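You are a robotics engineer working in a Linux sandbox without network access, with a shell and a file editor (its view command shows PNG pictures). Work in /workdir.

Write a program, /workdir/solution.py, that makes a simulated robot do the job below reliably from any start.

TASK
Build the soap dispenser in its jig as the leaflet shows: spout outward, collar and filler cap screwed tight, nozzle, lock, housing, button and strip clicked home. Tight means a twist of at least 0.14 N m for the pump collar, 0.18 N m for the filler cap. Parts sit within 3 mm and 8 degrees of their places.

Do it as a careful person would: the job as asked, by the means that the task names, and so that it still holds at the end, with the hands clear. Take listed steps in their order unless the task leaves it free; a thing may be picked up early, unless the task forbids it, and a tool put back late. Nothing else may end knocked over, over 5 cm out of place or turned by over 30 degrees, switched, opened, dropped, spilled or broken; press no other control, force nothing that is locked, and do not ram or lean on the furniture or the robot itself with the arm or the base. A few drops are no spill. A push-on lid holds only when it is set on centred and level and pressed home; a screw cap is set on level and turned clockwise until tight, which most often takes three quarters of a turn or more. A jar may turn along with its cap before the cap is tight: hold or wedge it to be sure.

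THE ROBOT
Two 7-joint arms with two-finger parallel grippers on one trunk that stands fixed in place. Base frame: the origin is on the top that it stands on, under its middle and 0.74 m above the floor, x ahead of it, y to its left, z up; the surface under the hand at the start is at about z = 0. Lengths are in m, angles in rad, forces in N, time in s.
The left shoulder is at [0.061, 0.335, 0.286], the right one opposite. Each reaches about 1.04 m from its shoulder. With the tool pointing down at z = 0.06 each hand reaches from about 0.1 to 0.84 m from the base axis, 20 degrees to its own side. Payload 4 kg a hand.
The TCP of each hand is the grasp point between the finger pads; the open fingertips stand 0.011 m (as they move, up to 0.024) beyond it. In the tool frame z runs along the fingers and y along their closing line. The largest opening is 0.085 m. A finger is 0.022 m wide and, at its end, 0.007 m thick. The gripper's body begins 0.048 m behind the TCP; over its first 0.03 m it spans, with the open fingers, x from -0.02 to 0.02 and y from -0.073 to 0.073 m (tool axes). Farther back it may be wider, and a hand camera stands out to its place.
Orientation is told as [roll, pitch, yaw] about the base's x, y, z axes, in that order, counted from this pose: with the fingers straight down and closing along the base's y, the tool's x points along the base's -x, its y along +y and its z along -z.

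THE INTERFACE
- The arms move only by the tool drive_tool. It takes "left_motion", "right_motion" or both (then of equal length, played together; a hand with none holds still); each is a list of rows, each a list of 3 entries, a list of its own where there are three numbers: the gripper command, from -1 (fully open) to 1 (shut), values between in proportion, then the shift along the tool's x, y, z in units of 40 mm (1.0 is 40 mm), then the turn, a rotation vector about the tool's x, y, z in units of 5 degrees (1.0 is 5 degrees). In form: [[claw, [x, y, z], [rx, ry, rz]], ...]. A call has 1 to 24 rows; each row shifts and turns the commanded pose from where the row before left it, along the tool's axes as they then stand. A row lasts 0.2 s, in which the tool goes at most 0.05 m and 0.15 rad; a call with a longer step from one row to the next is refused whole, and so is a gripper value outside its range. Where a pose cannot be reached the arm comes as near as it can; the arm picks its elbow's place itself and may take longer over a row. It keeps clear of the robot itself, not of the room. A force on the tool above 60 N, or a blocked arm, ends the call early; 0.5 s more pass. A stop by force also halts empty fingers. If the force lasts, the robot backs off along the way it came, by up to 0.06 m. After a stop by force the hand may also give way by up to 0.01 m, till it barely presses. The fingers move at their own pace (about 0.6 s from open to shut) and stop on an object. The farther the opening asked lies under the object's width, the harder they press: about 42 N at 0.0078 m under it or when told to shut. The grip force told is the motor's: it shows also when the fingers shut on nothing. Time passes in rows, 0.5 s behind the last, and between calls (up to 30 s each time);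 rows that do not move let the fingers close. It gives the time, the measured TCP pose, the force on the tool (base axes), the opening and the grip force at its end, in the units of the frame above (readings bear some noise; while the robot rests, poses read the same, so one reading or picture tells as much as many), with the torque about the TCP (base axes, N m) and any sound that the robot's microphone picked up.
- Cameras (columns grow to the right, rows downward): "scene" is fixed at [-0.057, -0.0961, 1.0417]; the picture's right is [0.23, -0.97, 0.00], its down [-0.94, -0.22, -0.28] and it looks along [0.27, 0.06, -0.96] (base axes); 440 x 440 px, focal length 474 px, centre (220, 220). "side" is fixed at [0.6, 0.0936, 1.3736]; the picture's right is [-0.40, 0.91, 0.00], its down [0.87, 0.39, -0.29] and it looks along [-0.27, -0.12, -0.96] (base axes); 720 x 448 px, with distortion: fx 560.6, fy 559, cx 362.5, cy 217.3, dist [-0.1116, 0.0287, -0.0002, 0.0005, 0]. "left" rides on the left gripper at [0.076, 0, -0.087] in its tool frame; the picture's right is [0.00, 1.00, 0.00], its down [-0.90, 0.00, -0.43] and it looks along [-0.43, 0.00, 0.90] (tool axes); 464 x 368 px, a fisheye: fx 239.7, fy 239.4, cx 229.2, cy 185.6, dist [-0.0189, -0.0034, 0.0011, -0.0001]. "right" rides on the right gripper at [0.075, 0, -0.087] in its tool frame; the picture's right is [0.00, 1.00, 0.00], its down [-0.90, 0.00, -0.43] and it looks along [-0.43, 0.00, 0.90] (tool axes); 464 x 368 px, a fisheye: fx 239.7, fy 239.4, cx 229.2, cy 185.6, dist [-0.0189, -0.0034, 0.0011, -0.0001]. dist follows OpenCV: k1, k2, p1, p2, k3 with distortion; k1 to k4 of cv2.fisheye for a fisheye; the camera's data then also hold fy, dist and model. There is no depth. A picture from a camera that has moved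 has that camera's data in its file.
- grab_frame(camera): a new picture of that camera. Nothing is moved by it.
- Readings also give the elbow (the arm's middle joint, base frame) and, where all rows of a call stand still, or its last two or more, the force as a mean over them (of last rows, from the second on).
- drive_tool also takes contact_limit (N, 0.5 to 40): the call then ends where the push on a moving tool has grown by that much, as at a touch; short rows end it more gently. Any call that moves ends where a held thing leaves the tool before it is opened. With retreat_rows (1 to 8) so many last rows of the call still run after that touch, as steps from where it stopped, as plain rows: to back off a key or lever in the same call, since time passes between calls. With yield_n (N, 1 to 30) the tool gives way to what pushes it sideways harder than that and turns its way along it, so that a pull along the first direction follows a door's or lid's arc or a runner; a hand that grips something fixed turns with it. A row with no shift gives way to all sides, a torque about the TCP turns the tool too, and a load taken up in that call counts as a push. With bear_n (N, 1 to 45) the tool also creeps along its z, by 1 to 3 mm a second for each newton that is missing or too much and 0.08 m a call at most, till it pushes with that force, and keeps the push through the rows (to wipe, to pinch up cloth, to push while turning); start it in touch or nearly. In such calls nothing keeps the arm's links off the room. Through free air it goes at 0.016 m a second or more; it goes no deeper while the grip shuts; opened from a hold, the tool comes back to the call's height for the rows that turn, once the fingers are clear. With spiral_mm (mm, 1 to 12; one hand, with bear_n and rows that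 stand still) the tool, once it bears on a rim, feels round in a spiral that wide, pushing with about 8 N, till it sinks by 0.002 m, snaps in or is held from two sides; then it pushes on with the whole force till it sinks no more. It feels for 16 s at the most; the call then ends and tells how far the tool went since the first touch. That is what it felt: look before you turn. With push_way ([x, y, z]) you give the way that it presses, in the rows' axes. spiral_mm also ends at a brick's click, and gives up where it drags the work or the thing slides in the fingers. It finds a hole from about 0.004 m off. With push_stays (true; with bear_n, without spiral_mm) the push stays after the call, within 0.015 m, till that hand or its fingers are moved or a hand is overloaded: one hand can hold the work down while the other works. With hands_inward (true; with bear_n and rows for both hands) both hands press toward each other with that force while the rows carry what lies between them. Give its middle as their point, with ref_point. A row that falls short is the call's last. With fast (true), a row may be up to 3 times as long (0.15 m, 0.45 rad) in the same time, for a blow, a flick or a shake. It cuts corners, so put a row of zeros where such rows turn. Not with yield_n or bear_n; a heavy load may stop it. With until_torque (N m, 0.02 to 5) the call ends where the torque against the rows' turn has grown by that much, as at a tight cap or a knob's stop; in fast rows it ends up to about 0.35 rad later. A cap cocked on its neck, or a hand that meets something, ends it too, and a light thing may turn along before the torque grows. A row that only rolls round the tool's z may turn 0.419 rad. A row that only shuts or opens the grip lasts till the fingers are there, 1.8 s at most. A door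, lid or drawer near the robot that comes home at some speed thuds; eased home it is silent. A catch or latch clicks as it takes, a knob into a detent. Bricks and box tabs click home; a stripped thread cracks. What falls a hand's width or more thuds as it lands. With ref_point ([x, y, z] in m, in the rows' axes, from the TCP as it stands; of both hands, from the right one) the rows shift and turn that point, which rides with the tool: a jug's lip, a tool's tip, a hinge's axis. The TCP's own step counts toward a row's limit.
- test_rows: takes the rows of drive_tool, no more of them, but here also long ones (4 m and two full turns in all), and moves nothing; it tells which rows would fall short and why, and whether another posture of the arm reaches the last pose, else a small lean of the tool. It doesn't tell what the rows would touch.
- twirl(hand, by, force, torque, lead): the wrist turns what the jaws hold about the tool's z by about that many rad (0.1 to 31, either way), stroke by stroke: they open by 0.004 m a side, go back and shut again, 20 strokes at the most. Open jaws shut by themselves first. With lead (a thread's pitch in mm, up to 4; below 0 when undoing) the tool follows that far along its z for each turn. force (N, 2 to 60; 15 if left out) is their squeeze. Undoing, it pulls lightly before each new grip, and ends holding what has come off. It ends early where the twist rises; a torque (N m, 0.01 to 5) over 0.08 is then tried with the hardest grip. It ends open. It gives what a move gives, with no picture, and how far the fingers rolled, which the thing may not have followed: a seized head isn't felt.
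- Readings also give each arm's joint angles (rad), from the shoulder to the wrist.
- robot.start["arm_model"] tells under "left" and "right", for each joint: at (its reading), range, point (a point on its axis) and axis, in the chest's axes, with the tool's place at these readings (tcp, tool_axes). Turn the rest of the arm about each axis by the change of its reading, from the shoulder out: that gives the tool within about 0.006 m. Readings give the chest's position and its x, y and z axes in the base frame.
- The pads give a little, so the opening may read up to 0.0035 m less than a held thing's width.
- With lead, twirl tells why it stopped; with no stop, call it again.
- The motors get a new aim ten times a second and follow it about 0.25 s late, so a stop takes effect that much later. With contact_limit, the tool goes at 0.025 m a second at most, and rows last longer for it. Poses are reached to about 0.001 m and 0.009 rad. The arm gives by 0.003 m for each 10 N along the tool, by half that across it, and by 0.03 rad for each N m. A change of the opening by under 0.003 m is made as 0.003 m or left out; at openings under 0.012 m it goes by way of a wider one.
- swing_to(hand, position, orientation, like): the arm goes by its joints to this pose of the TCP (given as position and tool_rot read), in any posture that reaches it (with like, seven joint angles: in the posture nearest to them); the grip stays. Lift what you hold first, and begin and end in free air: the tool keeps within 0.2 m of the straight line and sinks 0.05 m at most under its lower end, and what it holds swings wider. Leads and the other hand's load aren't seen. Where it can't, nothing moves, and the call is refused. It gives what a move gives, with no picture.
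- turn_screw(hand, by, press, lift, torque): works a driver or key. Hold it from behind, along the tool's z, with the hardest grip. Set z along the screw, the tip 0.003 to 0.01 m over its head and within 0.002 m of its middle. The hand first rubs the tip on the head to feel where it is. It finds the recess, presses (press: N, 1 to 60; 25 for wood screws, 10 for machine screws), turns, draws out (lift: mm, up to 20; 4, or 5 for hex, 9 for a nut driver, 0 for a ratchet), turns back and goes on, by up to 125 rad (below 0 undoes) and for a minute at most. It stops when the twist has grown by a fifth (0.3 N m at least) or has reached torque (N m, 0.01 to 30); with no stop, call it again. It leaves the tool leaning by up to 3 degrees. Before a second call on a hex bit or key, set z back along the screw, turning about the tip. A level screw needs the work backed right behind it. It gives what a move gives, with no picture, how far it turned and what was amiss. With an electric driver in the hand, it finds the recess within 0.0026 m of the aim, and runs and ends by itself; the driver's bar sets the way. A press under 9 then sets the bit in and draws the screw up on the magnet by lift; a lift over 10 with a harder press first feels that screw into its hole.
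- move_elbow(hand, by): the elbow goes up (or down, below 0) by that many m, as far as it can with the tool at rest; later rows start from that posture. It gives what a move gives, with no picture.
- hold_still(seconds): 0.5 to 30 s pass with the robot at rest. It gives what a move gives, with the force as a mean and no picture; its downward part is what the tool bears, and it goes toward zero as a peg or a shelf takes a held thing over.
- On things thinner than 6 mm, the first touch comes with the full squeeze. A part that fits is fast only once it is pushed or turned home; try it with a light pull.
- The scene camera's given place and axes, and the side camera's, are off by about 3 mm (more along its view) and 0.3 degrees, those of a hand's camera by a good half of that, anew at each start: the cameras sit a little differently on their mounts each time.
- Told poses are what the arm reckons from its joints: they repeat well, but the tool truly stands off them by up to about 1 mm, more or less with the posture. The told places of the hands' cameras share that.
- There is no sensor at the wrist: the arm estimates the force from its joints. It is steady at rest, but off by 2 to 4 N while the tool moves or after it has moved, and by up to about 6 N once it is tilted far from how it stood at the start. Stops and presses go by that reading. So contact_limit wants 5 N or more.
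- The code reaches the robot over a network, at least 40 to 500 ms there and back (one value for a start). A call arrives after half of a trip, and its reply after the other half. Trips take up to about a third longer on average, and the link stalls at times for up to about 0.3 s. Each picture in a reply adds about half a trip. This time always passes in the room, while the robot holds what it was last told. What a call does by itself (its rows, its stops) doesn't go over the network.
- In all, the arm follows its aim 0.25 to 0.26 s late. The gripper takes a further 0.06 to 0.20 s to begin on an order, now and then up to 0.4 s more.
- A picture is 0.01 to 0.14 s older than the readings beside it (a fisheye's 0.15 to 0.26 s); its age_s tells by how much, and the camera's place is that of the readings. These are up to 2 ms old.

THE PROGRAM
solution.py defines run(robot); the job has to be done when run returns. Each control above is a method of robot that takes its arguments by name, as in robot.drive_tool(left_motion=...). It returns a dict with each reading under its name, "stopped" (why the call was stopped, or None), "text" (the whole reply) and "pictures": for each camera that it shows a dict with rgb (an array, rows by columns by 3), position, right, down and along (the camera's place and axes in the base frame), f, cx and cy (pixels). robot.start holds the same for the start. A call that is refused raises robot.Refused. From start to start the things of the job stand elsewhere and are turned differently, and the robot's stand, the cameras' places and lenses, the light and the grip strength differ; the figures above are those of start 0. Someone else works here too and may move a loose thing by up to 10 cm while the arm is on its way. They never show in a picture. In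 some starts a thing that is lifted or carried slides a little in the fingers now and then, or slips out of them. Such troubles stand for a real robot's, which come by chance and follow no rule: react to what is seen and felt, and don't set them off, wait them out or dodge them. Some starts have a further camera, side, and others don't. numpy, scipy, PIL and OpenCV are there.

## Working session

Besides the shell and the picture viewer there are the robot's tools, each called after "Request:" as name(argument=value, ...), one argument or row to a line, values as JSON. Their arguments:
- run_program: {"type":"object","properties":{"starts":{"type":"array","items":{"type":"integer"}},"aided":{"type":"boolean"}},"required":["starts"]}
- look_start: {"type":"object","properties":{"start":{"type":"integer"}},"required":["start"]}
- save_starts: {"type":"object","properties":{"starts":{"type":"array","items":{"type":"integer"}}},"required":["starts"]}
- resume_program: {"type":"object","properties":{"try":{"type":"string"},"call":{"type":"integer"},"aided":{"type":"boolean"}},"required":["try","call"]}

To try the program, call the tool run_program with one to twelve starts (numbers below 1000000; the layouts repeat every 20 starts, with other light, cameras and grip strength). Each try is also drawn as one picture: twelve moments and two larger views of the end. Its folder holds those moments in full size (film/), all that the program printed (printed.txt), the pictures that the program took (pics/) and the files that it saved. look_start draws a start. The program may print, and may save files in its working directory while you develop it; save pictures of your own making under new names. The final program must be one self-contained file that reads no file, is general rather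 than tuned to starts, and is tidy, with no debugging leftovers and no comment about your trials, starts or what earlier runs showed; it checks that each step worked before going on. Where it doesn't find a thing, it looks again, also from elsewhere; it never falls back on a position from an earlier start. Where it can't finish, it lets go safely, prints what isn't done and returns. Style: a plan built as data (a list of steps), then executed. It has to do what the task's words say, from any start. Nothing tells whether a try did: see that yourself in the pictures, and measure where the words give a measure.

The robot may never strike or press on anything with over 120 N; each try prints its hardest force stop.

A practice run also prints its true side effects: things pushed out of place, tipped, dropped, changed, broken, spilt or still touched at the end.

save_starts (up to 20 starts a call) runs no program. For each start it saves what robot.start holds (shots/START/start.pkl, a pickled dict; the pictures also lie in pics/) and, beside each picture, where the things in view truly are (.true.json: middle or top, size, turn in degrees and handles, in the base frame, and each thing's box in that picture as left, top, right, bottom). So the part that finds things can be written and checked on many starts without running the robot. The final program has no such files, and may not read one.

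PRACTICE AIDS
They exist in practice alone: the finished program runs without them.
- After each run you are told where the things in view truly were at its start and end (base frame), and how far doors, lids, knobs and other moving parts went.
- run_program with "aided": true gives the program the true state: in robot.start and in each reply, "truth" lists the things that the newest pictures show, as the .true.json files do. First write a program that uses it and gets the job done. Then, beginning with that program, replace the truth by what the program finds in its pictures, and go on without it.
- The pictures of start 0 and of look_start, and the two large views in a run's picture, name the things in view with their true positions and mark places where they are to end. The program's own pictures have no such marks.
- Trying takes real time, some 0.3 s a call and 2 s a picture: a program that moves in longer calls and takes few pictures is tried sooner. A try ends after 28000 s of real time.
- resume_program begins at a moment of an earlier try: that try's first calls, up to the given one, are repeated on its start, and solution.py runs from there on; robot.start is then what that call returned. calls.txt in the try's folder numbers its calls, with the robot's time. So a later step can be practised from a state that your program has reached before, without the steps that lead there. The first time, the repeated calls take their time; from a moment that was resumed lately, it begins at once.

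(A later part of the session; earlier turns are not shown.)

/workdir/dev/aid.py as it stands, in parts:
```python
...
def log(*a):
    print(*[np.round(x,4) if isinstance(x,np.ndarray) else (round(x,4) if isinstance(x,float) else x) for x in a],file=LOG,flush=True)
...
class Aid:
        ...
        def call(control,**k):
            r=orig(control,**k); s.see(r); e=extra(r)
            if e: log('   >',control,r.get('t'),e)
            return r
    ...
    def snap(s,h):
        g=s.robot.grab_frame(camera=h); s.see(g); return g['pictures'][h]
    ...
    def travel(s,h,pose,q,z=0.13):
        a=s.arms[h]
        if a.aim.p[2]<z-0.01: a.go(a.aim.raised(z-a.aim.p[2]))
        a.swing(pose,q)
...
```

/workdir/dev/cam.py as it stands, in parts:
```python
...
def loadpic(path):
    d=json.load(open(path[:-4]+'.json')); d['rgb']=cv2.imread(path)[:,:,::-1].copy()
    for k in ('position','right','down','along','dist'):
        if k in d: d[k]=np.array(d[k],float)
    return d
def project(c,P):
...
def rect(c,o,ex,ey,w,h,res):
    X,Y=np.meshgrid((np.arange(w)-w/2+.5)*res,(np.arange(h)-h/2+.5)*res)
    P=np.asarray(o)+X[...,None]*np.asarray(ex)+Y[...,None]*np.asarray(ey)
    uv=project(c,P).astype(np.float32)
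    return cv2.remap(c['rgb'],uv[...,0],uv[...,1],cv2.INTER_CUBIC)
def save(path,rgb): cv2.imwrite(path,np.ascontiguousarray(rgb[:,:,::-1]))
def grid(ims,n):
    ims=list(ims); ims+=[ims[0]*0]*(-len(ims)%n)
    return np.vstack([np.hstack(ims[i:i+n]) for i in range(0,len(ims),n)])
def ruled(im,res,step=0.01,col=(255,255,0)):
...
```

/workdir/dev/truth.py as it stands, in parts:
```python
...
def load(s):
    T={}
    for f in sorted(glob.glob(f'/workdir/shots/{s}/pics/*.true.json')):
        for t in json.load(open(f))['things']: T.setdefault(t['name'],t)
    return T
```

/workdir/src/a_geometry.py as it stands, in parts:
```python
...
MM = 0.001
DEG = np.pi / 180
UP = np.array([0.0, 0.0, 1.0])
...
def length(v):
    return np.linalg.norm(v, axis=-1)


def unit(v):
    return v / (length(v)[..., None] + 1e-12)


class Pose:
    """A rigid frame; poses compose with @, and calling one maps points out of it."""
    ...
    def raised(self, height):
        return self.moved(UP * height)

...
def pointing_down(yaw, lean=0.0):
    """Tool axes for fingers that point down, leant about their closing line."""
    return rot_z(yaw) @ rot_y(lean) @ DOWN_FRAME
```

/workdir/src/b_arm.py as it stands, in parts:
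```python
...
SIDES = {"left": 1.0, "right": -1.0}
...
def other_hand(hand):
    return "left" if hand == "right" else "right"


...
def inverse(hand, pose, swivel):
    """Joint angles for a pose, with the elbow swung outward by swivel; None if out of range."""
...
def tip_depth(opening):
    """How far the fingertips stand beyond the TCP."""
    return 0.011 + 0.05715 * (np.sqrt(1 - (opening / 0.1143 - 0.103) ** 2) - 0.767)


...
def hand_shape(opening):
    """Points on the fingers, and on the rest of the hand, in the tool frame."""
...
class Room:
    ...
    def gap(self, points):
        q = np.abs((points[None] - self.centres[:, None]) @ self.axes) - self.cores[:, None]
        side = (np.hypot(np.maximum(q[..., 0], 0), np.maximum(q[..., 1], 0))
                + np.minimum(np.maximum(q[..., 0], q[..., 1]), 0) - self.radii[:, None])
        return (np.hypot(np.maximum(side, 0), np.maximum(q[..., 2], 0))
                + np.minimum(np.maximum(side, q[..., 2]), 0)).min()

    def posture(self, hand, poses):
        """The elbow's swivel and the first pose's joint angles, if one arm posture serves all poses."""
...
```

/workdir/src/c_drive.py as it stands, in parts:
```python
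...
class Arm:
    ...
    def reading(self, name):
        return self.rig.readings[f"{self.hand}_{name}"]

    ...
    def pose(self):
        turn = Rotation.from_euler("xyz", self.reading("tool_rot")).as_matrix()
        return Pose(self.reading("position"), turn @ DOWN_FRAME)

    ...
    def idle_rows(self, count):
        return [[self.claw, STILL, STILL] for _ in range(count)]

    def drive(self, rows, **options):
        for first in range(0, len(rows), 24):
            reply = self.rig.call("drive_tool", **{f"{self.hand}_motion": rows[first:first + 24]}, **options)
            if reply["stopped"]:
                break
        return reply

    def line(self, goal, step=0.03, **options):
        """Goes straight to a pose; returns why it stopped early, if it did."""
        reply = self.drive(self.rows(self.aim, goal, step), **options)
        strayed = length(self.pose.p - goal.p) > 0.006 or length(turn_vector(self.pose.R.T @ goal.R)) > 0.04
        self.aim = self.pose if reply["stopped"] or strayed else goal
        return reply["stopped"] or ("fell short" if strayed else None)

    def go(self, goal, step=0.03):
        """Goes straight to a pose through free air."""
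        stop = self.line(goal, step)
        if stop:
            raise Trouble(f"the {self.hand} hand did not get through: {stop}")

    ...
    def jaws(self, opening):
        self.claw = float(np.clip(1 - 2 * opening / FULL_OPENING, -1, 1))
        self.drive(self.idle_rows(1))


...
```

```bash
cd /workdir && cat dev/aid.py dev/e5.py dev/cam.py dev/solids.py dev/fitdev.py; cat runs/008_start18/log.txt | head -120; ls runs/008_start18/pics | head -100
```

```text
import json, time
LOG=open('log.txt','a')
def log(*a):
    print(*[np.round(x,4) if isinstance(x,np.ndarray) else (round(x,4) if isinstance(x,float) else x) for x in a],file=LOG,flush=True)
def extra(reply):
    return ' | '.join(l for l in reply['text'].split('\n') if not l.startswith(('t:','left_','right_','chest','left joints','right joints')))
class Aid:
    def __init__(s,robot):
        s.rig=Rig(robot); s.robot=robot; s.T={}; s.see(robot.start); s.arms=s.rig.arms; s.n=0
        orig=s.rig.call
        def call(control,**k):
            r=orig(control,**k); s.see(r); e=extra(r)
            if e: log('   >',control,r.get('t'),e)
            return r
        s.rig.call=call
    def see(s,r):
        for t in r.get('truth',[]): s.T[t['name']]=t
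    def snap(s,h):
        g=s.robot.grab_frame(camera=h); s.see(g); return g['pictures'][h]
    def room(s,skip=(),hand=None):
        B=list(ROBOT_BLOCKS); J=s.J
        for n,t in s.T.items():
            if n in skip: continue
            c=np.array(t['centre']); h=np.array(t['size'])/2
            if n=='leaflet':
                P=Pose(c*[1,1,0],rot_z((t['yaw']+90)*DEG))@Pose([-0.097,0,0],rot_y(-56*DEG))@Pose([0.16,0,-0.05])
                B.append(Block(P,(0.165,0.212,0.052)))
            elif t['tilt']>45: B.append(Block(Pose(c),(0.02,0.02,0.01),0.02))
            else: B.append(Block(Pose(c,rot_z(t['yaw']*DEG)),h,h[1] if abs(h[0]-h[1])<0.003 and n not in('pump body','pump housing') else 0))
        B+=[upright_block((J[0]-.056,J[0]+.056),(J[1]-.15,J[1]+.15),(0,0.016)),upright_block((-1,2),(J[1]+0.61,2),(0,2)),upright_block((J[0]+0.375,2),(-2,2),(0,2))]
        if hand: B+=arm_blocks(other_hand(hand),s.arms[other_hand(hand)].joints)
        return Room(B)
    def travel(s,h,pose,q,z=0.13):
        a=s.arms[h]
        if a.aim.p[2]<z-0.01: a.go(a.aim.raised(z-a.aim.p[2]))
        a.swing(pose,q)
    def park(s,h):
        P=Pose([0.36,SIDES[h]*0.36,0.45],pointing_down(SIDES[h]*1.57)); s.travel(h,P,inverse(h,P,0))
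GR={'pump body':(0.034,0.012,90),'check valve':(0.007,0.012,0),'pump spring':(0.016,0.012,0),'blue piston':(0.007,0.028,0),'tank seal':(0.024,0.004,0),'soap tank':(0.05,0.028,180),'filler sieve':(0.024,0.015,0),'pump collar':(0.033,0.005,0),'pump housing':(0.058,0.03,90),'push button':(0.044,0.006,0),'filler cap':(0.036,0.008,0),'front strip':(0.028,0.004,180)}
def run(robot):
    s=Aid(robot); s.J=np.array([0.366,0.03,0])
    for h in SIDES: s.park(h)
    for n,(w,z,sym) in GR.items():
        t=s.T[n]; c=np.array(t['centre']); room=s.room((n,)); best=None; op=min(w+0.022,0.085)
        F,B=hand_shape(op)
        for h in SIDES:
            room=s.room((n,),h)
            for yaw in (np.arange(0,360,15) if not sym else t['yaw']+np.arange(0,360,sym)):
                P=Pose([c[0],c[1],z+tip_depth(w)],pointing_down(yaw*DEG)); po=room.posture(h,[P.raised(0.12),P])
                if po is None: continue
                sc=min(room.gap(P(F)),room.gap(P(B)),0.02)-abs(po[1][6])*0.001+SIDES[h]*c[1]*0.05
                if best is None or sc>best[0]: best=(sc,h,P,po[1])
        if best is None: log(n,'no grasp'); continue
        sc,h,P,q=best; a=s.arms[h]; o=s.arms[other_hand(h)]; sg=SIDES[h]
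        s.travel(h,P.raised(0.12),q); a.jaws(op); a.go(P); s.snap(h); a.jaws(w-0.002 if n in('tank seal','pump spring') else 0); log(n,h,sc,'width',a.width,a.reading('gripper_force'))
        a.go(P.raised(0.12)); s.snap(h)
        S=Pose([0.33,sg*0.05,0.27],pointing_down(sg*np.pi/2)); s.travel(h,S,inverse(h,S,0))
        tg=S.p-UP*(tip_depth(w)+z-c[2]); d=0.15 if w>0.045 else 0.118
        for k,up in enumerate((0,38)):
            v=rot_x(sg*up*DEG)@[0,sg,0]   # view direction
            zt=rot_x(-sg*12*DEG)@v; xt=-unit(UP-zt*zt[2]); R=np.stack([xt,np.cross(zt,xt),zt],1)
            V=Pose(tg-v*d-R@[0.076,0,-0.087],R)
            if k==0:
                V0=V.moved([0,-sg*0.1,0]); po=[inverse(o.hand,V0,sw) for sw in (0,0.4,-0.4,0.8)]; po=[x for x in po if x is not None]
                o.swing(V0,po[0])
            st=o.line(V); s.snap(o.hand); log('  view',st,a.pose.p,a.width)
        o.line(V0); s.park(o.hand)
        s.travel(h,P.raised(0.12),q); a.go(P.raised(0.0005)); a.jaws(op); a.go(P.raised(0.12)); s.park(h)
import numpy as np, cv2, json
def loadpic(path):
    d=json.load(open(path[:-4]+'.json')); d['rgb']=cv2.imread(path)[:,:,::-1].copy()
    for k in ('position','right','down','along','dist'):
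        if k in d: d[k]=np.array(d[k],float)
    return d
def project(c,P):
    P=np.asarray(P,float)-c['position']
    x,y,z=P@c['right'],P@c['down'],P@c['along']
    if c.get('model')=='fisheye':
        r=np.hypot(x,y)+1e-12; t=np.arctan2(r,z); k=c['dist']
        td=t*(1+k[0]*t**2+k[1]*t**4+k[2]*t**6+k[3]*t**8)
        u,v=x/r*td,y/r*td
    else:
        u,v=x/z,y/z
        if 'dist' in c:
            k1,k2,p1,p2,k3=c['dist']; r2=u*u+v*v; f=1+k1*r2+k2*r2**2+k3*r2**3
            u,v=u*f+2*p1*u*v+p2*(r2+2*u*u), v*f+p1*(r2+2*v*v)+2*p2*u*v
    return np.stack([c['cx']+c['f']*u,c['cy']+c.get('fy',c['f'])*v],-1)
def rect(c,o,ex,ey,w,h,res):
    X,Y=np.meshgrid((np.arange(w)-w/2+.5)*res,(np.arange(h)-h/2+.5)*res)
    P=np.asarray(o)+X[...,None]*np.asarray(ex)+Y[...,None]*np.asarray(ey)
    uv=project(c,P).astype(np.float32)
    return cv2.remap(c['rgb'],uv[...,0],uv[...,1],cv2.INTER_CUBIC)
def save(path,rgb): cv2.imwrite(path,np.ascontiguousarray(rgb[:,:,::-1]))
def grid(ims,n):
    ims=list(ims); ims+=[ims[0]*0]*(-len(ims)%n)
    return np.vstack([np.hstack(ims[i:i+n]) for i in range(0,len(ims),n)])
def ruled(im,res,step=0.01,col=(255,255,0)):
    im=im.copy(); h,w=im.shape[:2]
    for k in range(-40,41):
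        x=int(round(w/2-.5+k*step/res)); y=int(round(h/2-.5+k*step/res))
        if 0<=x<w: cv2.line(im,(x,0),(x,10),col,1); cv2.putText(im,str(int(round(k*step*1000))),(x-10,22),0,0.35,col)
        if 0<=y<h: cv2.line(im,(0,y),(10,y),col,1); cv2.putText(im,str(int(round(k*step*1000))),(12,y+4),0,0.35,col)
        for j in range(-40,41):
            y=int(round(h/2-.5+j*step/res))
            if 0<=x<w and 0<=y<h: im[y,x]=col
    return im
import numpy as np, cv2
MM=1e-3
class Solid:
    """Section (r,z) in mm swept round z, or round a rectangle."""
    def __init__(s, section, at=(0,0,0), box=None, turn=None):
        s.sec=np.array(section,float)*MM; s.at=np.array(at,float)*MM
        s.box=None if box is None else np.array(box,float)*MM
        s.turn=np.eye(3) if turn is None else np.array(turn,float); s._map=None
    def inside(s,P):
        if s._map is None:
            s.z0=s.sec[:,1].min()-0.001
            pts=(s.sec-[0,s.z0])/1e-4; pts[pts[:,0]<1,0]=-9
            m=np.zeros((int(pts[:,1].max())+10,int(pts[:,0].max())+10),np.uint8); cv2.fillPoly(m,[np.round(pts).astype(np.int32)],1)
            s._map=cv2.erode(m,np.ones((5,5),np.uint8)).astype(bool)
        Q=(P-s.at)@s.turn
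        r=np.hypot(Q[...,0],Q[...,1]) if s.box is None else np.maximum(abs(Q[...,0])-s.box[0],abs(Q[...,1])-s.box[1])
        h,w=s._map.shape
        return s._map[np.clip(((Q[...,2]-s.z0)/1e-4).astype(int),0,h-1),np.clip((r/1e-4).astype(int),0,w-1)]
    def edges(s,eye,gap,like=None):
        like=like or s; e=(eye-s.at)@s.turn; out=[]
        def line(a,b,L):
            n=int(L/gap+.5)
            if n: t=(np.arange(n)+.5)/n; out.append((a+t[:,None]*(b-a),np.tile((b-a)/np.linalg.norm(b-a),(n,1))))
        cor=np.array([(1,1),(-1,1),(-1,-1),(1,-1)])
        for k,(r,z) in enumerate(s.sec):
            r2,z2=s.sec[(k+1)%len(s.sec)]; lr,lz=like.sec[k]; L=np.hypot(*(like.sec[(k+1)%len(s.sec)]-like.sec[k]))
            side=abs(like.sec[(k+1)%len(s.sec),1]-lz)>1e-4
            if lr<1e-4: continue
            if s.box is None:
                n=max(12,int(2*np.pi*lr/gap)); a=np.arange(n)*2*np.pi/n
                out.append((np.stack([r*np.cos(a),r*np.sin(a),z+0*a],1),np.stack([-np.sin(a),np.cos(a),0*a],1)))
                if side:
                    c=(r+(e[2]-z)*(r2-r)/(z2-z))/max(np.hypot(e[0],e[1]),1e-9)
                    for sg in (1,-1):
                        a=np.arctan2(e[1],e[0])+sg*np.arccos(np.clip(c,-1,1)); d=np.array([np.cos(a),np.sin(a)])
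                        line(np.array([*(d*r),z]),np.array([*(d*r2),z2]),L)
                        if abs(c)>=1 and int(L/gap+.5): out[-1]=(out[-1][0]*0+[0,0,-1],out[-1][1])
            else:
                C=np.c_[cor*(s.box+r),[z]*4]; D=np.c_[cor*(s.box+r2),[z2]*4]
                for i in range(4):
                    line(C[i],C[(i+1)%4],2*(like.box[i%2]+lr))
                    if side: line(C[i],D[i],L)
        return np.vstack([o[0] for o in out])@s.turn.T+s.at, np.vstack([o[1] for o in out])@s.turn.T
def visible(P,eye,solids,far=0.07):
    d=eye-P; d/=np.linalg.norm(d,axis=1,keepdims=True)
    Q=P[:,None]+d[:,None]*np.r_[0,0.0005,np.arange(0.001,far,0.001)][None,:,None]
    ok=P[:,2]>-0.5
    for s in solids: ok&=~s.inside(Q).any(1)
    return ok
import numpy as np, cv2
from cam import *
from scipy.spatial.transform import Rotation as Rot
def adj(c,x):
    A=np.stack([c['right'],c['down'],c['along']],1); d=dict(c); d['position']=c['position']+A@x[:3]
    A=A@Rot.from_rotvec(x[3:6]).as_matrix(); d['right'],d['down'],d['along']=A.T; return d
def seg(a,b,n):
    a,b=np.array(a,float),np.array(b,float); t=(np.arange(n)+.5)/n*.9+.05
    return a+t[:,None]*(b-a), np.tile((b-a)/np.linalg.norm(b-a),(n,1))
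def rectring(cx,cy,hx,hy,z,nx,ny):
    c=[(cx+hx,cy+hy,z),(cx-hx,cy+hy,z),(cx-hx,cy-hy,z),(cx+hx,cy-hy,z)]
    L=[seg(c[i],c[(i+1)%4],nx if i%2==0 else ny) for i in range(4)]
    return np.vstack([l[0] for l in L]),np.vstack([l[1] for l in L])
def ring(cx,cy,r,z,n):
    a=np.arange(n)*2*np.pi/n
    return np.stack([cx+r*np.cos(a),cy+r*np.sin(a),z+0*a],1),np.stack([-np.sin(a),np.cos(a),0*a],1)
def match(c,P,T,reach,thr=6):
    if 'img' not in c: c['img']=c['rgb'].astype(np.float32)
    uv=project(c,P); t=project(c,P+1e-4*T)-uv; t/=np.linalg.norm(t,axis=1,keepdims=True); n=t[:,::-1]*[-1,1]
    o=np.arange(-reach-1,reach+1.01,0.25); S=0
    for k in (-1,0,1):
        q=(uv[:,None]+o[None,:,None]*n[:,None]+k*t[:,None]).astype(np.float32)
        S=S+cv2.remap(c['img'],q[...,0],q[...,1],cv2.INTER_CUBIC)/3
    g=np.linalg.norm(S[:,4:]-S[:,:-4],axis=2); o=o[2:-2]
    pk=(g[:,1:-1]>=g[:,2:])&(g[:,1:-1]>g[:,:-2])
    sc=pk*g[:,1:-1]*np.exp(-.5*(o[1:-1]/(0.6*reach))**2); i=sc.argmax(1)+1; r=np.arange(len(P))
    a,b,d=g[r,i-1],g[r,i],g[r,i+1]; off=o[i]+0.25*np.clip(.5*(a-d)/(a-2*b+d-1e-9),-1,1)
    ok=(sc.max(1)>thr)&(uv[:,0]>12)&(uv[:,0]<452)&(uv[:,1]>4)&(np.hypot(uv[:,0]-229,uv[:,1]-185)<235)
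    ok&=(uv[:,1]<210)|((abs(uv[:,0]-229)<65)&(uv[:,1]<300))
    return uv+off[:,None]*n,n,ok,b
def overlay(c,P,k=3,ok=None):
    im=cv2.resize(c['rgb'],None,fx=k,fy=k,interpolation=cv2.INTER_CUBIC)
    for j,u in enumerate(project(c,P)):
        if np.all(np.abs(u)<2000): cv2.circle(im,(int(round((u[0]+.5)*k-.5)),int(round((u[1]+.5)*k-.5))),1,(255,0,0) if ok is None or ok[j] else (0,0,255),-1)
    return im
pump body left 0.0341 width 0.0339 32.7
  view None [0.3305 0.0539 0.2689] 0.0339
  view None [0.3299 0.0499 0.2699] 0.0339
check valve right 0.0199 width 0.0081 33.1
  view fell short [ 0.3319 -0.0579  0.2692] 0.0081
  view fell short [ 0.3302 -0.0497  0.27  ] 0.0081
pump spring left 0.0366 width 0.0159 16.7
  view fell short [0.3321 0.0609 0.2686] 0.0159
  view fell short [0.3297 0.0496 0.2697] 0.0159
blue piston left 0.0301 width 0.0081 33.4
  view fell short [0.3321 0.061  0.2687] 0.0081
  view fell short [0.3302 0.0501 0.2698] 0.0081
tank seal right 0.0228 width 0.0223 1.7
  view fell short [ 0.3323 -0.0609  0.2697] 0.0223
  view fell short [ 0.3296 -0.0499  0.2699] 0.0223
soap tank right 0.0326 width 0.0499 32.4
  view None [ 0.3298 -0.0495  0.2697] 0.0499
  view None [ 0.3299 -0.05    0.2682] 0.0499
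filler sieve left 0.0249 width 0.0249 33.2
  view None [0.3311 0.0562 0.2689] 0.0249
  view None [0.3298 0.0498 0.2698] 0.0249
pump collar no grasp
pump housing left 0.0369 width 0.058 32.9
  view None [0.3302 0.05   0.27  ] 0.058
  view None [0.3302 0.0499 0.2701] 0.058
push button right 0.0203 width 0.0435 32.7
  view None [ 0.3305 -0.0542  0.2696] 0.0435
  view None [ 0.3299 -0.0501  0.2702] 0.0435
filler cap left 0.0089 width 0.0357 32.7
  view None [0.3309 0.0556 0.2689] 0.0351
  view None [0.3299 0.0499 0.27  ] 0.0351
front strip right 0.0256 width 0.0281 32.6
  view None [ 0.3313 -0.0562  0.2692] 0.0281
  view None [ 0.3302 -0.0499  0.2704] 0.0281
000_left.json
000_left.png
000_right.json
000_right.png
000_scene.json
000_scene.png
000_side.json
000_side.png
008_left.json
008_left.png
012_left.json
012_left.png
017_right.json
017_right.png
019_right.json
019_right.png
035_right.json
035_right.png
039_right.json
039_right.png
044_left.json
044_left.png
046_left.json
046_left.png
062_left.json
062_left.png
065_left.json
065_left.png
071_right.json
071_right.png
073_right.json
073_right.png
087_left.json
087_left.png
090_left.json
090_left.png
095_right.json
095_right.png
098_right.json
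098_right.png
111_right.json
111_right.png
114_right.json
114_right.png
119_left.json
119_left.png
121_left.json
121_left.png
134_right.json
134_right.png
138_right.json
138_right.png
142_left.json
142_left.png
145_left.json
145_left.png
157_left.json
157_left.png
161_left.json
161_left.png
165_right.json
165_right.png
168_right.json
168_right.png
180_left.json
180_left.png
184_left.json
184_left.png
188_right.json
188_right.png
190_right.json
190_right.png
203_right.json
203_right.png
206_right.json
206_right.png
210_left.json
210_left.png
212_left.json
212_left.png
225_left.json
225_left.png
228_left.json
228_left.png
232_right.json
232_right.png
234_right.json
234_right.png
247_right.json
247_right.png
250_right.json
250_right.png
254_left.json
254_left.png
256_left.json
256_left.png
```

```bash
cd /workdir && cat > /tmp/v8.py <<'E'
import sys,glob; sys.path.insert(0,'dev')
from cam import *
fs=sorted(glob.glob('runs/008_start18/pics/*.png'))[4:]
names='body valve spring piston seal tank sieve housing button cap strip'.split()
for g in range(0,11,3):
    ims=[cv2.imread(f)[:,:,::-1] for f in fs[4*g:4*g+12]]
    save(f'pics/r8_{g}.png',grid(ims,4))
E
python3 /tmp/v8.py
```

```text
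(no output)
```

View /workdir/pics/r8_0.png

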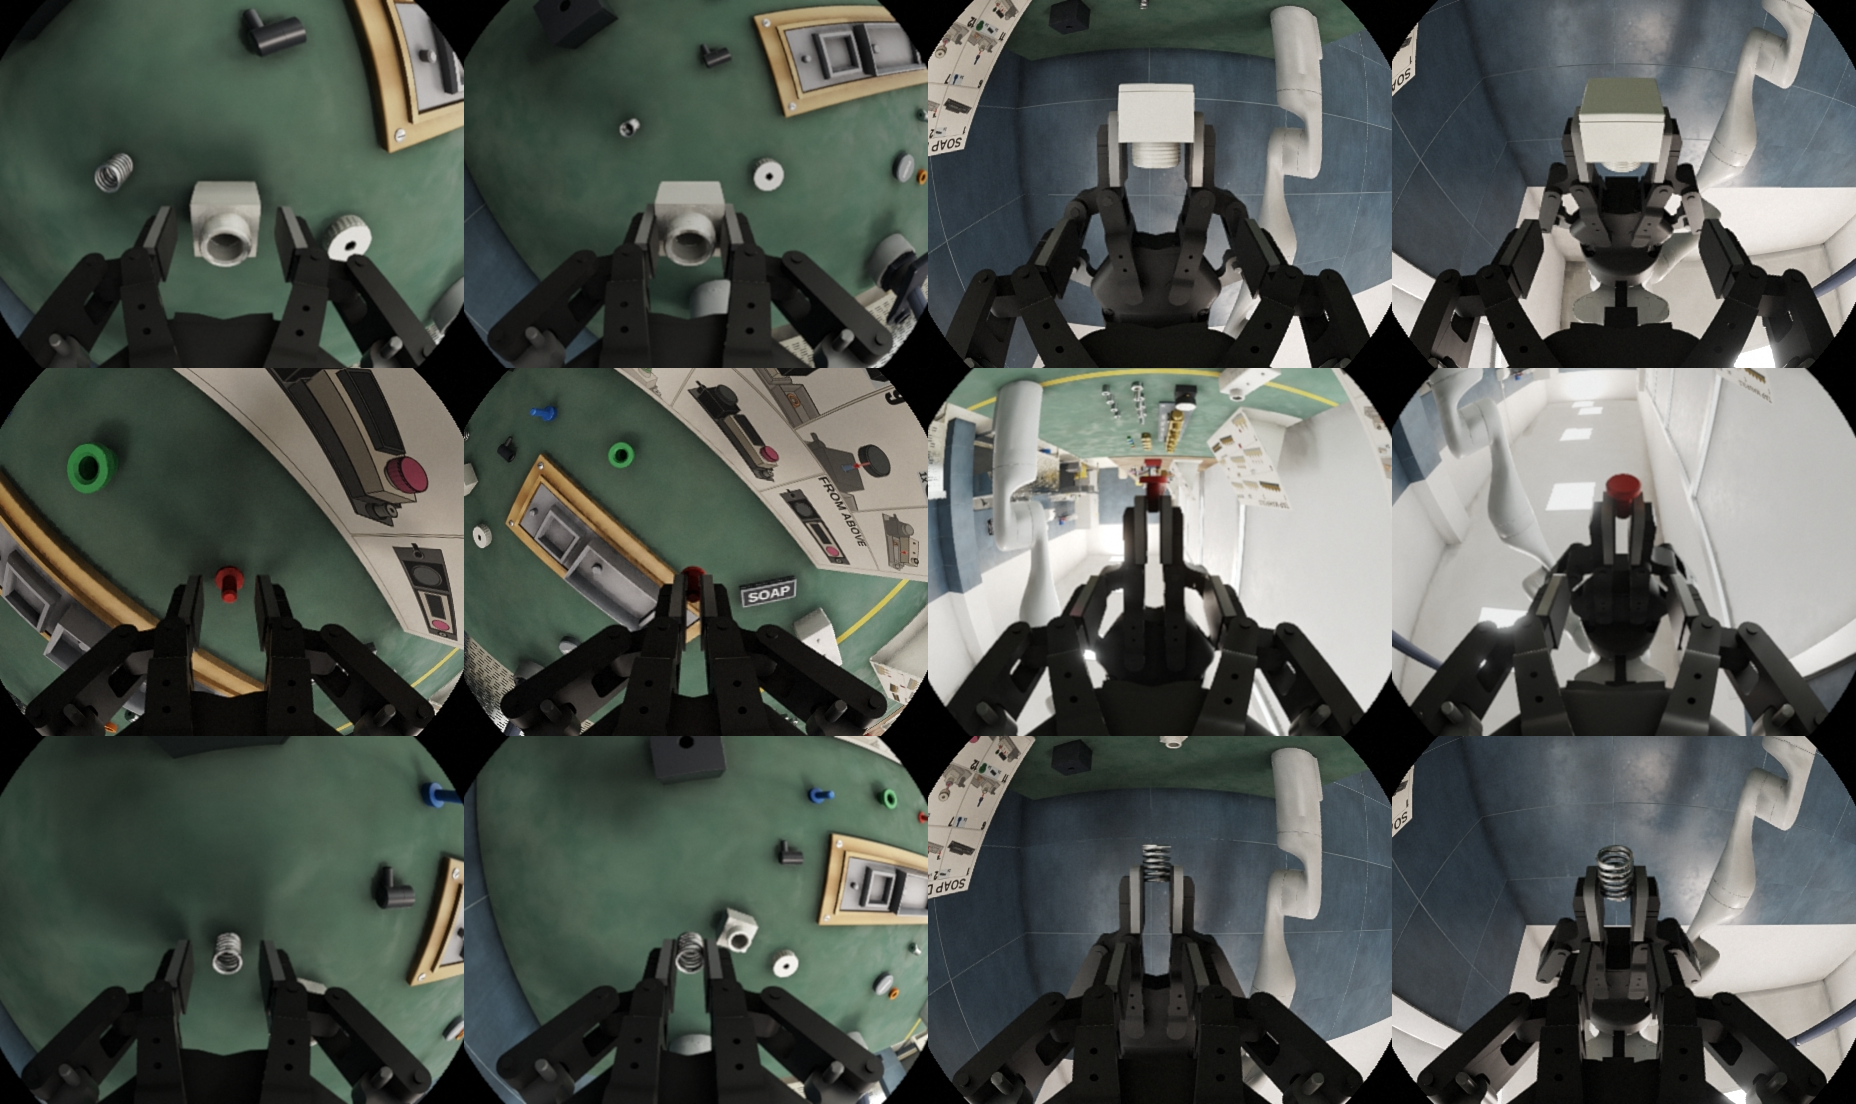

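```bash
cd /workdir && cat > /tmp/v8.py <<'E'
import sys,glob; sys.path.insert(0,'dev')
from cam import *
exec(open('src/a_geometry.py').read()); exec(open('src/b_arm.py').read())
fs=sorted(glob.glob('runs/008_start18/pics/*.png'))[4:]
names='body valve spring piston seal tank sieve housing button cap strip'.split()
GR=[(0.034,0.012),(0.007,0.012),(0.016,0.012),(0.007,0.028),(0.024,0.004),(0.05,0.028),(0.024,0.015),(0.058,0.03),(0.044,0.006),(0.036,0.008),(0.028,0.004)]
import re
V=[np.array(re.search(r'\[(.*)\]',l).group(1).split(),float) for l in open('runs/008_start18/log.txt') if 'view' in l]
ims=[]
for i,n in enumerate(names):
    w,z=GR[i]; res=0.0002 if w<0.04 else 0.0003
    if n=='tank': res=0.0004
    for k in (0,1):
        c=loadpic(fs[4*i+2+k]); bot=V[2*i+k]-UP*(tip_depth(w)+z)
        o=bot+UP*0.02
        d=unit(o-c['position']); ex=unit(np.cross(d,UP)); ey=-UP if k==0 else np.cross(d,ex)
        im=rect(c,o,ex,ey,300,300,res)
        im=(255*(im/255.)**0.7).astype(np.uint8)
        im=ruled(im,res); cv2.putText(im,n+' %.0f %.0f'%(1000*(c['position'][2]-bot[2]),1000*length(o-c['position'])),(100,290),0,0.5,(255,0,0)); ims.append(im)
save('pics/r8_side.png',grid(ims,6))
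E
python3 /tmp/v8.py
```

```text
(no output)
```

View /workdir/pics/r8_side.png

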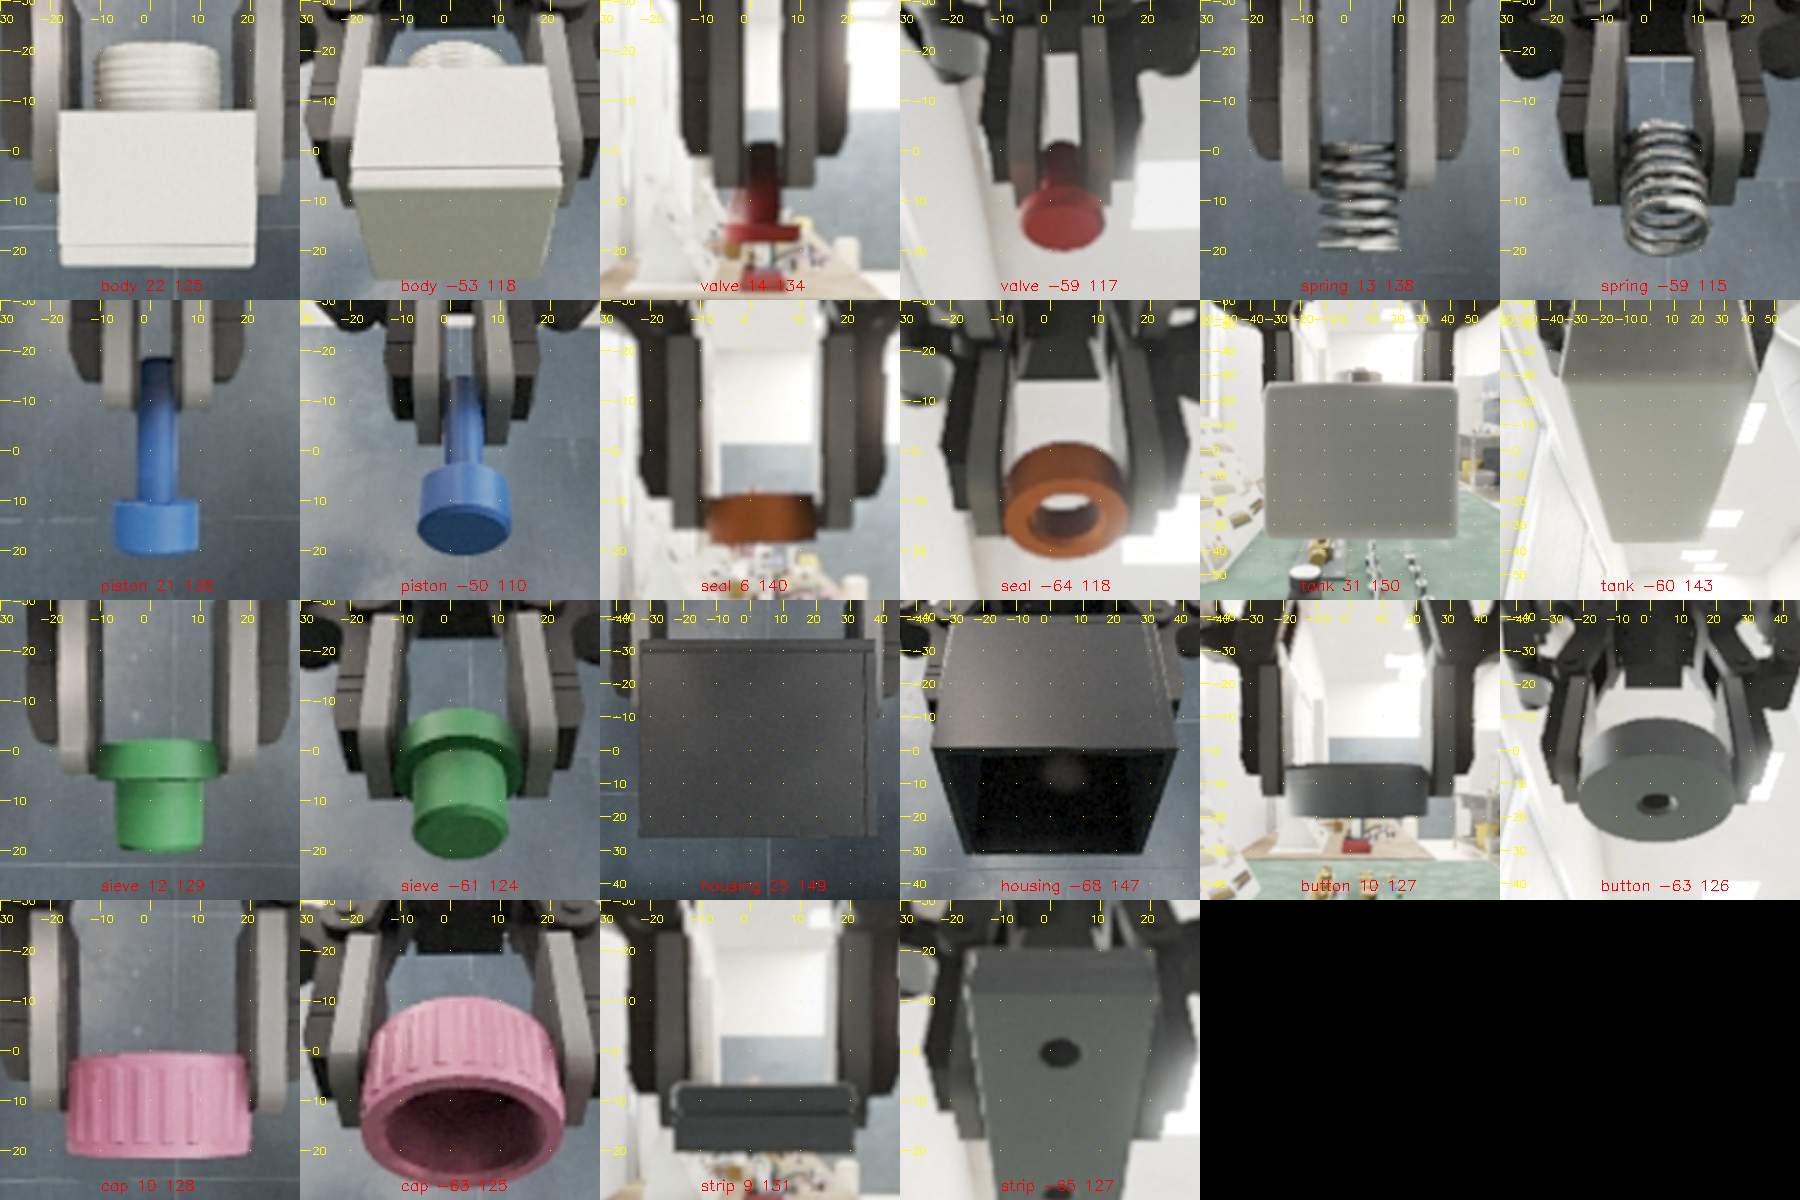

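```bash
cd /workdir
cat dev/truth.py; cat > /tmp/t.py <<'E'
import sys,glob; sys.path.insert(0,'dev')
from truth import load
from cam import *
T=load(18)
for n,t in T.items(): print(n,t['centre'],t['size'],t['yaw'],t['tilt'])
fs=sorted(glob.glob('runs/008_start18/pics/*.png'))[4:]+sorted(glob.glob('runs/006_start18/pics/*t.png'))
ims=[]
for n,z,res in (('nozzle',.0075,.0002),('lock',.009,.0002),('collar',.014,.0002),('soap tank',.04,.0005)):
    t=[v for k,v in T.items() if n in k][0]; o=np.array([*t['centre'][:2],z]); L=[]
    for f in fs:
        c=loadpic(f); u=project(c,o)
        if 30<u[0]<434 and 15<u[1]<200 and c['along'][2]<-0.6: L.append((np.linalg.norm(c['position']-o),f))
    L=sorted(L)[:4]; L+=L[-1:]*(4-len(L))
    for d,f in L:
        im=rect(loadpic(f),o,[1,0,0],[0,-1,0],300,300,res); im=ruled((255*(im/255.)**0.7).astype(np.uint8),res); cv2.putText(im,f[5:8]+f[-14:-4]+' %.2f'%d,(60,290),0,0.5,(255,0,0)); ims.append(im)
save('pics/t.png',grid(ims,4))
E
python3 /tmp/t.py
```

```text
import json,glob
def load(s):
    T={}
    for f in sorted(glob.glob(f'/workdir/shots/{s}/pics/*.true.json')):
        for t in json.load(open(f))['things']: T.setdefault(t['name'],t)
    return T
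pump body [0.306, 0.286, 0.02] [0.034, 0.034, 0.04] -110.0 0
check valve [0.481, -0.001, 0.011] [0.017, 0.017, 0.021] 130.0 0
pump spring [0.354, 0.336, 0.011] [0.017, 0.016, 0.021] -2.0 0
blue piston [0.462, 0.203, 0.02] [0.017, 0.017, 0.039] 175.0 0
tank seal [0.153, -0.068, 0.005] [0.024, 0.023, 0.01] -175.0 0
soap tank [0.487, -0.277, 0.028] [0.125, 0.05, 0.056] -101.0 0
filler sieve [0.483, 0.098, 0.011] [0.025, 0.024, 0.021] -90.0 0
pump collar [0.253, 0.215, 0.007] [0.034, 0.032, 0.014] 91.0 0
soap nozzle [0.395, 0.231, 0.006] [0.026, 0.015, 0.025] -176.0 90
lock barrel [0.258, -0.067, 0.009] [0.02, 0.02, 0.032] -112.0 86
pump housing [0.494, 0.34, 0.024] [0.058, 0.058, 0.048] -171.0 0
push button [0.19, -0.009, 0.008] [0.044, 0.044, 0.015] 147.0 0
filler cap [0.174, -0.221, 0.009] [0.036, 0.036, 0.018] -47.0 0
front strip [0.484, -0.133, 0.006] [0.072, 0.028, 0.011] -34.0 0
back plate [0.366, 0.03, 0.024] [0.25, 0.066, 0.027] -90.0 0
leaflet [0.642, 0.058, 0.133] [0.42, 0.193, 0.265] -89.0 0
```

View /workdir/pics/t.png

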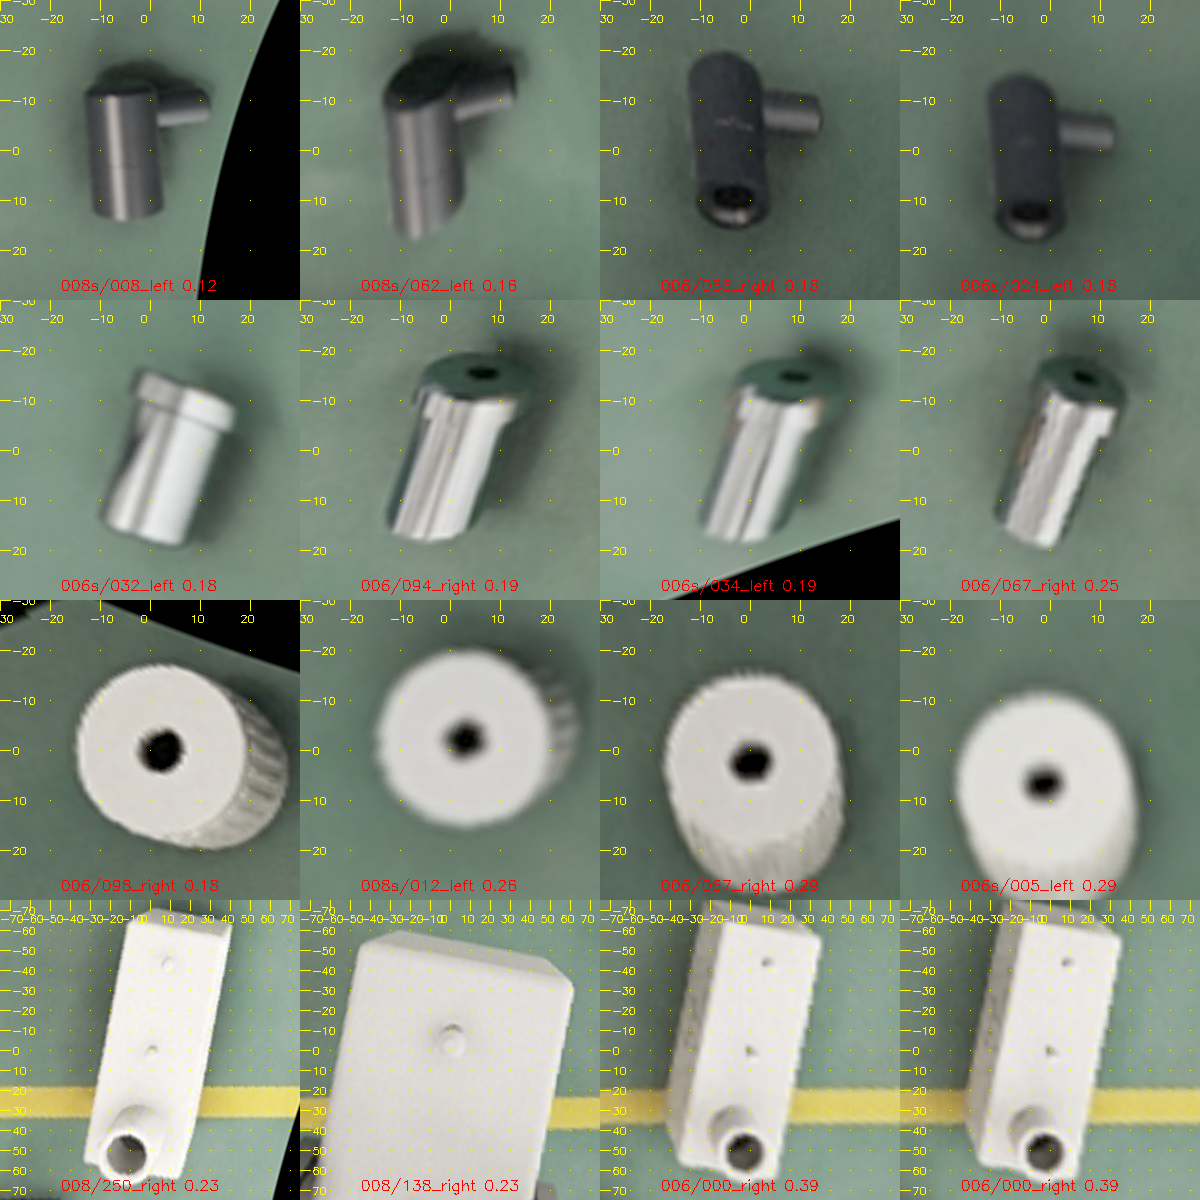

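```bash
cd /workdir && cat > dev/e6.py <<'E'
def tr(s,*ns):
    for n in ns:
        t=s.T[n]; log('   T',n,np.round((np.array(t['centre'])-s.J)*1000),t['yaw'],t['tilt'])
def park(s,h):
    P=Pose([0.36,SIDES[h]*0.38,0.55],pointing_down(SIDES[h]*1.57)); s.travel(h,P,inverse(h,P,0))
def use(s,h):
    o=other_hand(h)
    if s.arms[o].aim.p[2]<0.5: park(s,o)
    return s.arms[h]
def clear(room,P,op):
    F,B=hand_shape(op); return min(room.gap(P(F)),room.gap(P(B)))
def bestof(s,h,poses,op,skip,check=True):
    room=s.room(skip); best=None
    for P in poses:
        po=room.posture(h,[P.raised(0.1),P])
        if po is None: continue
        sc=(min(clear(room,P,op),0.02) if check else 0.02)-abs(po[1][6])*0.001
        if best is None or sc>best[0]: best=(sc,P,po[1])
    return best
def st(a,tag): log('  ',tag,np.round((a.pose.p-a.J)*1000,1),'F',np.round(a.force,1),'Tq',np.round(a.reading('ft_torque'),3),'w',a.width)
def stand(s,n,ayaw,G,sg,w,tilt):
    # G grip point in the world, sg its height when standing
    op=w+0.016; opts=[]
    for h in SIDES:
        for L in (55,45,35):
            for cam in (1,-1):
                g=np.array([-cam*0.0067,0,tip_depth(w)-0.0043])
                R=pointing_down(ayaw+(cam<0)*np.pi,cam*L*DEG); b=bestof(s,h,[Pose(G-R@g,R)],op,(n,))
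                if b is None: continue
                spots=[s.J+[x,y,sg] for x in (-0.12,-0.04,0.04,0.12) for y in (-0.24,-0.2,0,0.1,0.2,0.24)]
                room=s.room((n,)); spots=[p for p in spots if room.gap(p[None]*[1,1,0.2])>0.035]
                Rs=[pointing_down(y*DEG,-cam*(90-tilt-L)*DEG) for y in range(0,360,30)]
                c=bestof(s,h,[Pose(p-R@g,R) for p in spots for R in Rs],op,(n,))
                if c: opts.append((min(b[0],c[0]),h,L,cam,b,c,g))
    sc,h,L,cam,b,c,g=max(opts,key=lambda o:o[0]); log(n,'stand',sc,h,L,cam,c[1](g)); a=use(s,h)
    s.travel(h,b[1].raised(0.1),b[2]); a.jaws(op); s.snap(h); a.go(b[1].raised(0.01)); a.go(b[1],0.004); s.snap(h); a.jaws(0); st(a,'grip'); a.go(b[1].raised(0.1)); s.snap(h); tr(s,n)
    s.travel(h,c[1].raised(0.1),c[2]); a.go(c[1].raised(0.006)); s.snap(h); tr(s,n); a.line(c[1].raised(0.0003),0.002); st(a,'down'); a.jaws(op); a.go(c[1].raised(0.1),0.015); s.snap(h); tr(s,n)
def pick(s,n,w,z,yaws,pyaws,seat,off=(0,0),grip=0):
    t=s.T[n]; c=np.array(t['centre'])+[*off,0]; op=min(w+0.02,0.085); H=z+tip_depth(w); opts=[]
    for h in SIDES:
        for yaw in yaws:
            b=bestof(s,h,[Pose([c[0],c[1],H],pointing_down(yaw*DEG))],op,(n,))
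            if b is None: continue
            d=bestof(s,h,[Pose(s.J+np.array(seat)*MM+UP*H,pointing_down(y*DEG)) for y in pyaws(yaw)],op,(n,),False)
            if d: opts.append((b[0]+d[0]+SIDES[h]*(c[1]-0.03)*0.01,h,b,d))
    sc,h,b,d=max(opts,key=lambda o:o[0]); a=use(s,h); log('==',n,h,b[0],b[1].yaw/DEG,d[1].yaw/DEG)
    s.travel(h,b[1].raised(0.1),b[2]); a.jaws(op); a.go(b[1].raised(0.04)); s.snap(h); a.go(b[1],0.015); a.jaws(grip); st(a,'grip'); a.go(b[1].raised(0.13))
    s.travel(h,d[1].raised(0.13),d[2]); return a,d[1]
def settle(s,a,n,P,top,low,spiral=True):
    a.go(P.raised((top+25)*MM)); s.snap(a.hand); a.go(P.raised((top+3)*MM),0.01); s.snap(a.hand); tr(s,n,'back plate'); st(a,'hover')
    stop=a.line(P.raised(low*MM),0.0012,contact_limit=6); st(a,'in %.1f'%((a.pose.p[2]-P.p[2])/MM))
    if spiral and a.pose.p[2]-P.p[2]>(low+4)*MM:
        a.drive(a.idle_rows(2),bear_n=12,spiral_mm=4); a.aim=a.pose; st(a,'spiral %.1f'%((a.pose.p[2]-P.p[2])/MM))
def bear(s,a,P,F,n=10):
    a.drive(a.idle_rows(n),bear_n=F); a.aim=a.pose; st(a,'bear%d %.1f'%(F,(a.pose.p[2]-P.p[2])/MM))
def leave(s,a,n,op):
    a.jaws(op); st(a,'open'); a.go(a.aim.raised(0.04),0.01); s.snap(a.hand); tr(s,n,'back plate')
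ANY=range(0,360,15)
def run(robot):
    s=Aid(robot); s.J=np.array([0.366,0.03,0])
    for h in SIDES: s.arms[h].J=s.J; park(s,h)
    across=lambda y:(90,-90)
    n='tank seal'; a,P=pick(s,n,0.023,0.006,ANY,across,(0,9.6,14),grip=0.022); settle(s,a,n,P,8,4,False); leave(s,a,n,0.0255)
    stand(s,'lock barrel',68*DEG,np.array([0.258+0.013*np.cos(68*DEG),-0.067+0.013*np.sin(68*DEG),0.010]),0.029,0.02,4)
    n='lock barrel'; a,P=pick(s,n,0.02,0.023,ANY,across,(0,-113.4,14)); settle(s,a,n,P,12.6,-1)
    for F in (10,20,30): bear(s,a,P,F)
    leave(s,a,n,0.03)
    stand(s,'soap nozzle',94*DEG,np.array([0.395-0.0005,0.231+0.007,0.0077]),0.0195,0.026,0)
    n='soap nozzle'; y=s.T[n]['yaw']+180; off=-0.0055*np.array([np.cos(y*DEG),np.sin(y*DEG)]); log('spout yaw',y)
    a,P=pick(s,n,0.015,0.01,(y,y+180),lambda k:(k-y+90,),(0,112.8,14),off); settle(s,a,n,P,9,-1)
    for F in (10,20,30): bear(s,a,P,F)
    leave(s,a,n,0.03)
    n='pump body'; y=s.T[n]['yaw']; a,P=pick(s,n,0.034,0.016,y+np.arange(0,360,90),across,(0,70.3,14)); settle(s,a,n,P,12.2,-1); bear(s,a,P,10); leave(s,a,n,0.046)
    n='check valve'; a,P=pick(s,n,0.008,0.015,ANY,lambda y:ANY,(0,70.3,54)); settle(s,a,n,P,0,-13,False); leave(s,a,n,0.02)
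    n='pump spring'; a,P=pick(s,n,0.016,0.015,ANY,lambda y:ANY,(0,70.3,54),grip=0.014); settle(s,a,n,P,0,-13,False); leave(s,a,n,0.026)
    n='blue piston'; a,P=pick(s,n,0.008,0.026,ANY,lambda y:ANY,(0,70.3,54)); settle(s,a,n,P,0,-16,False); leave(s,a,n,0.02)
    n='pump collar'; a,P=pick(s,n,0.033,0.003,ANY,lambda y:ANY,(0,70.3,54)); settle(s,a,n,P,28,-10,False); bear(s,a,P,8)
    s.rig.call('twirl',hand=a.hand,by=12,force=20,torque=0.2,lead=2.5); a.aim=a.pose; st(a,'twirl %.1f'%((a.pose.p[2]-P.p[2])/MM)); leave(s,a,n,0.046); tr(s,'blue piston','pump body')
E
cat src/a_geometry.py src/b_arm.py src/c_drive.py dev/aid.py dev/e6.py > solution.py
```

```text
(no output)
```

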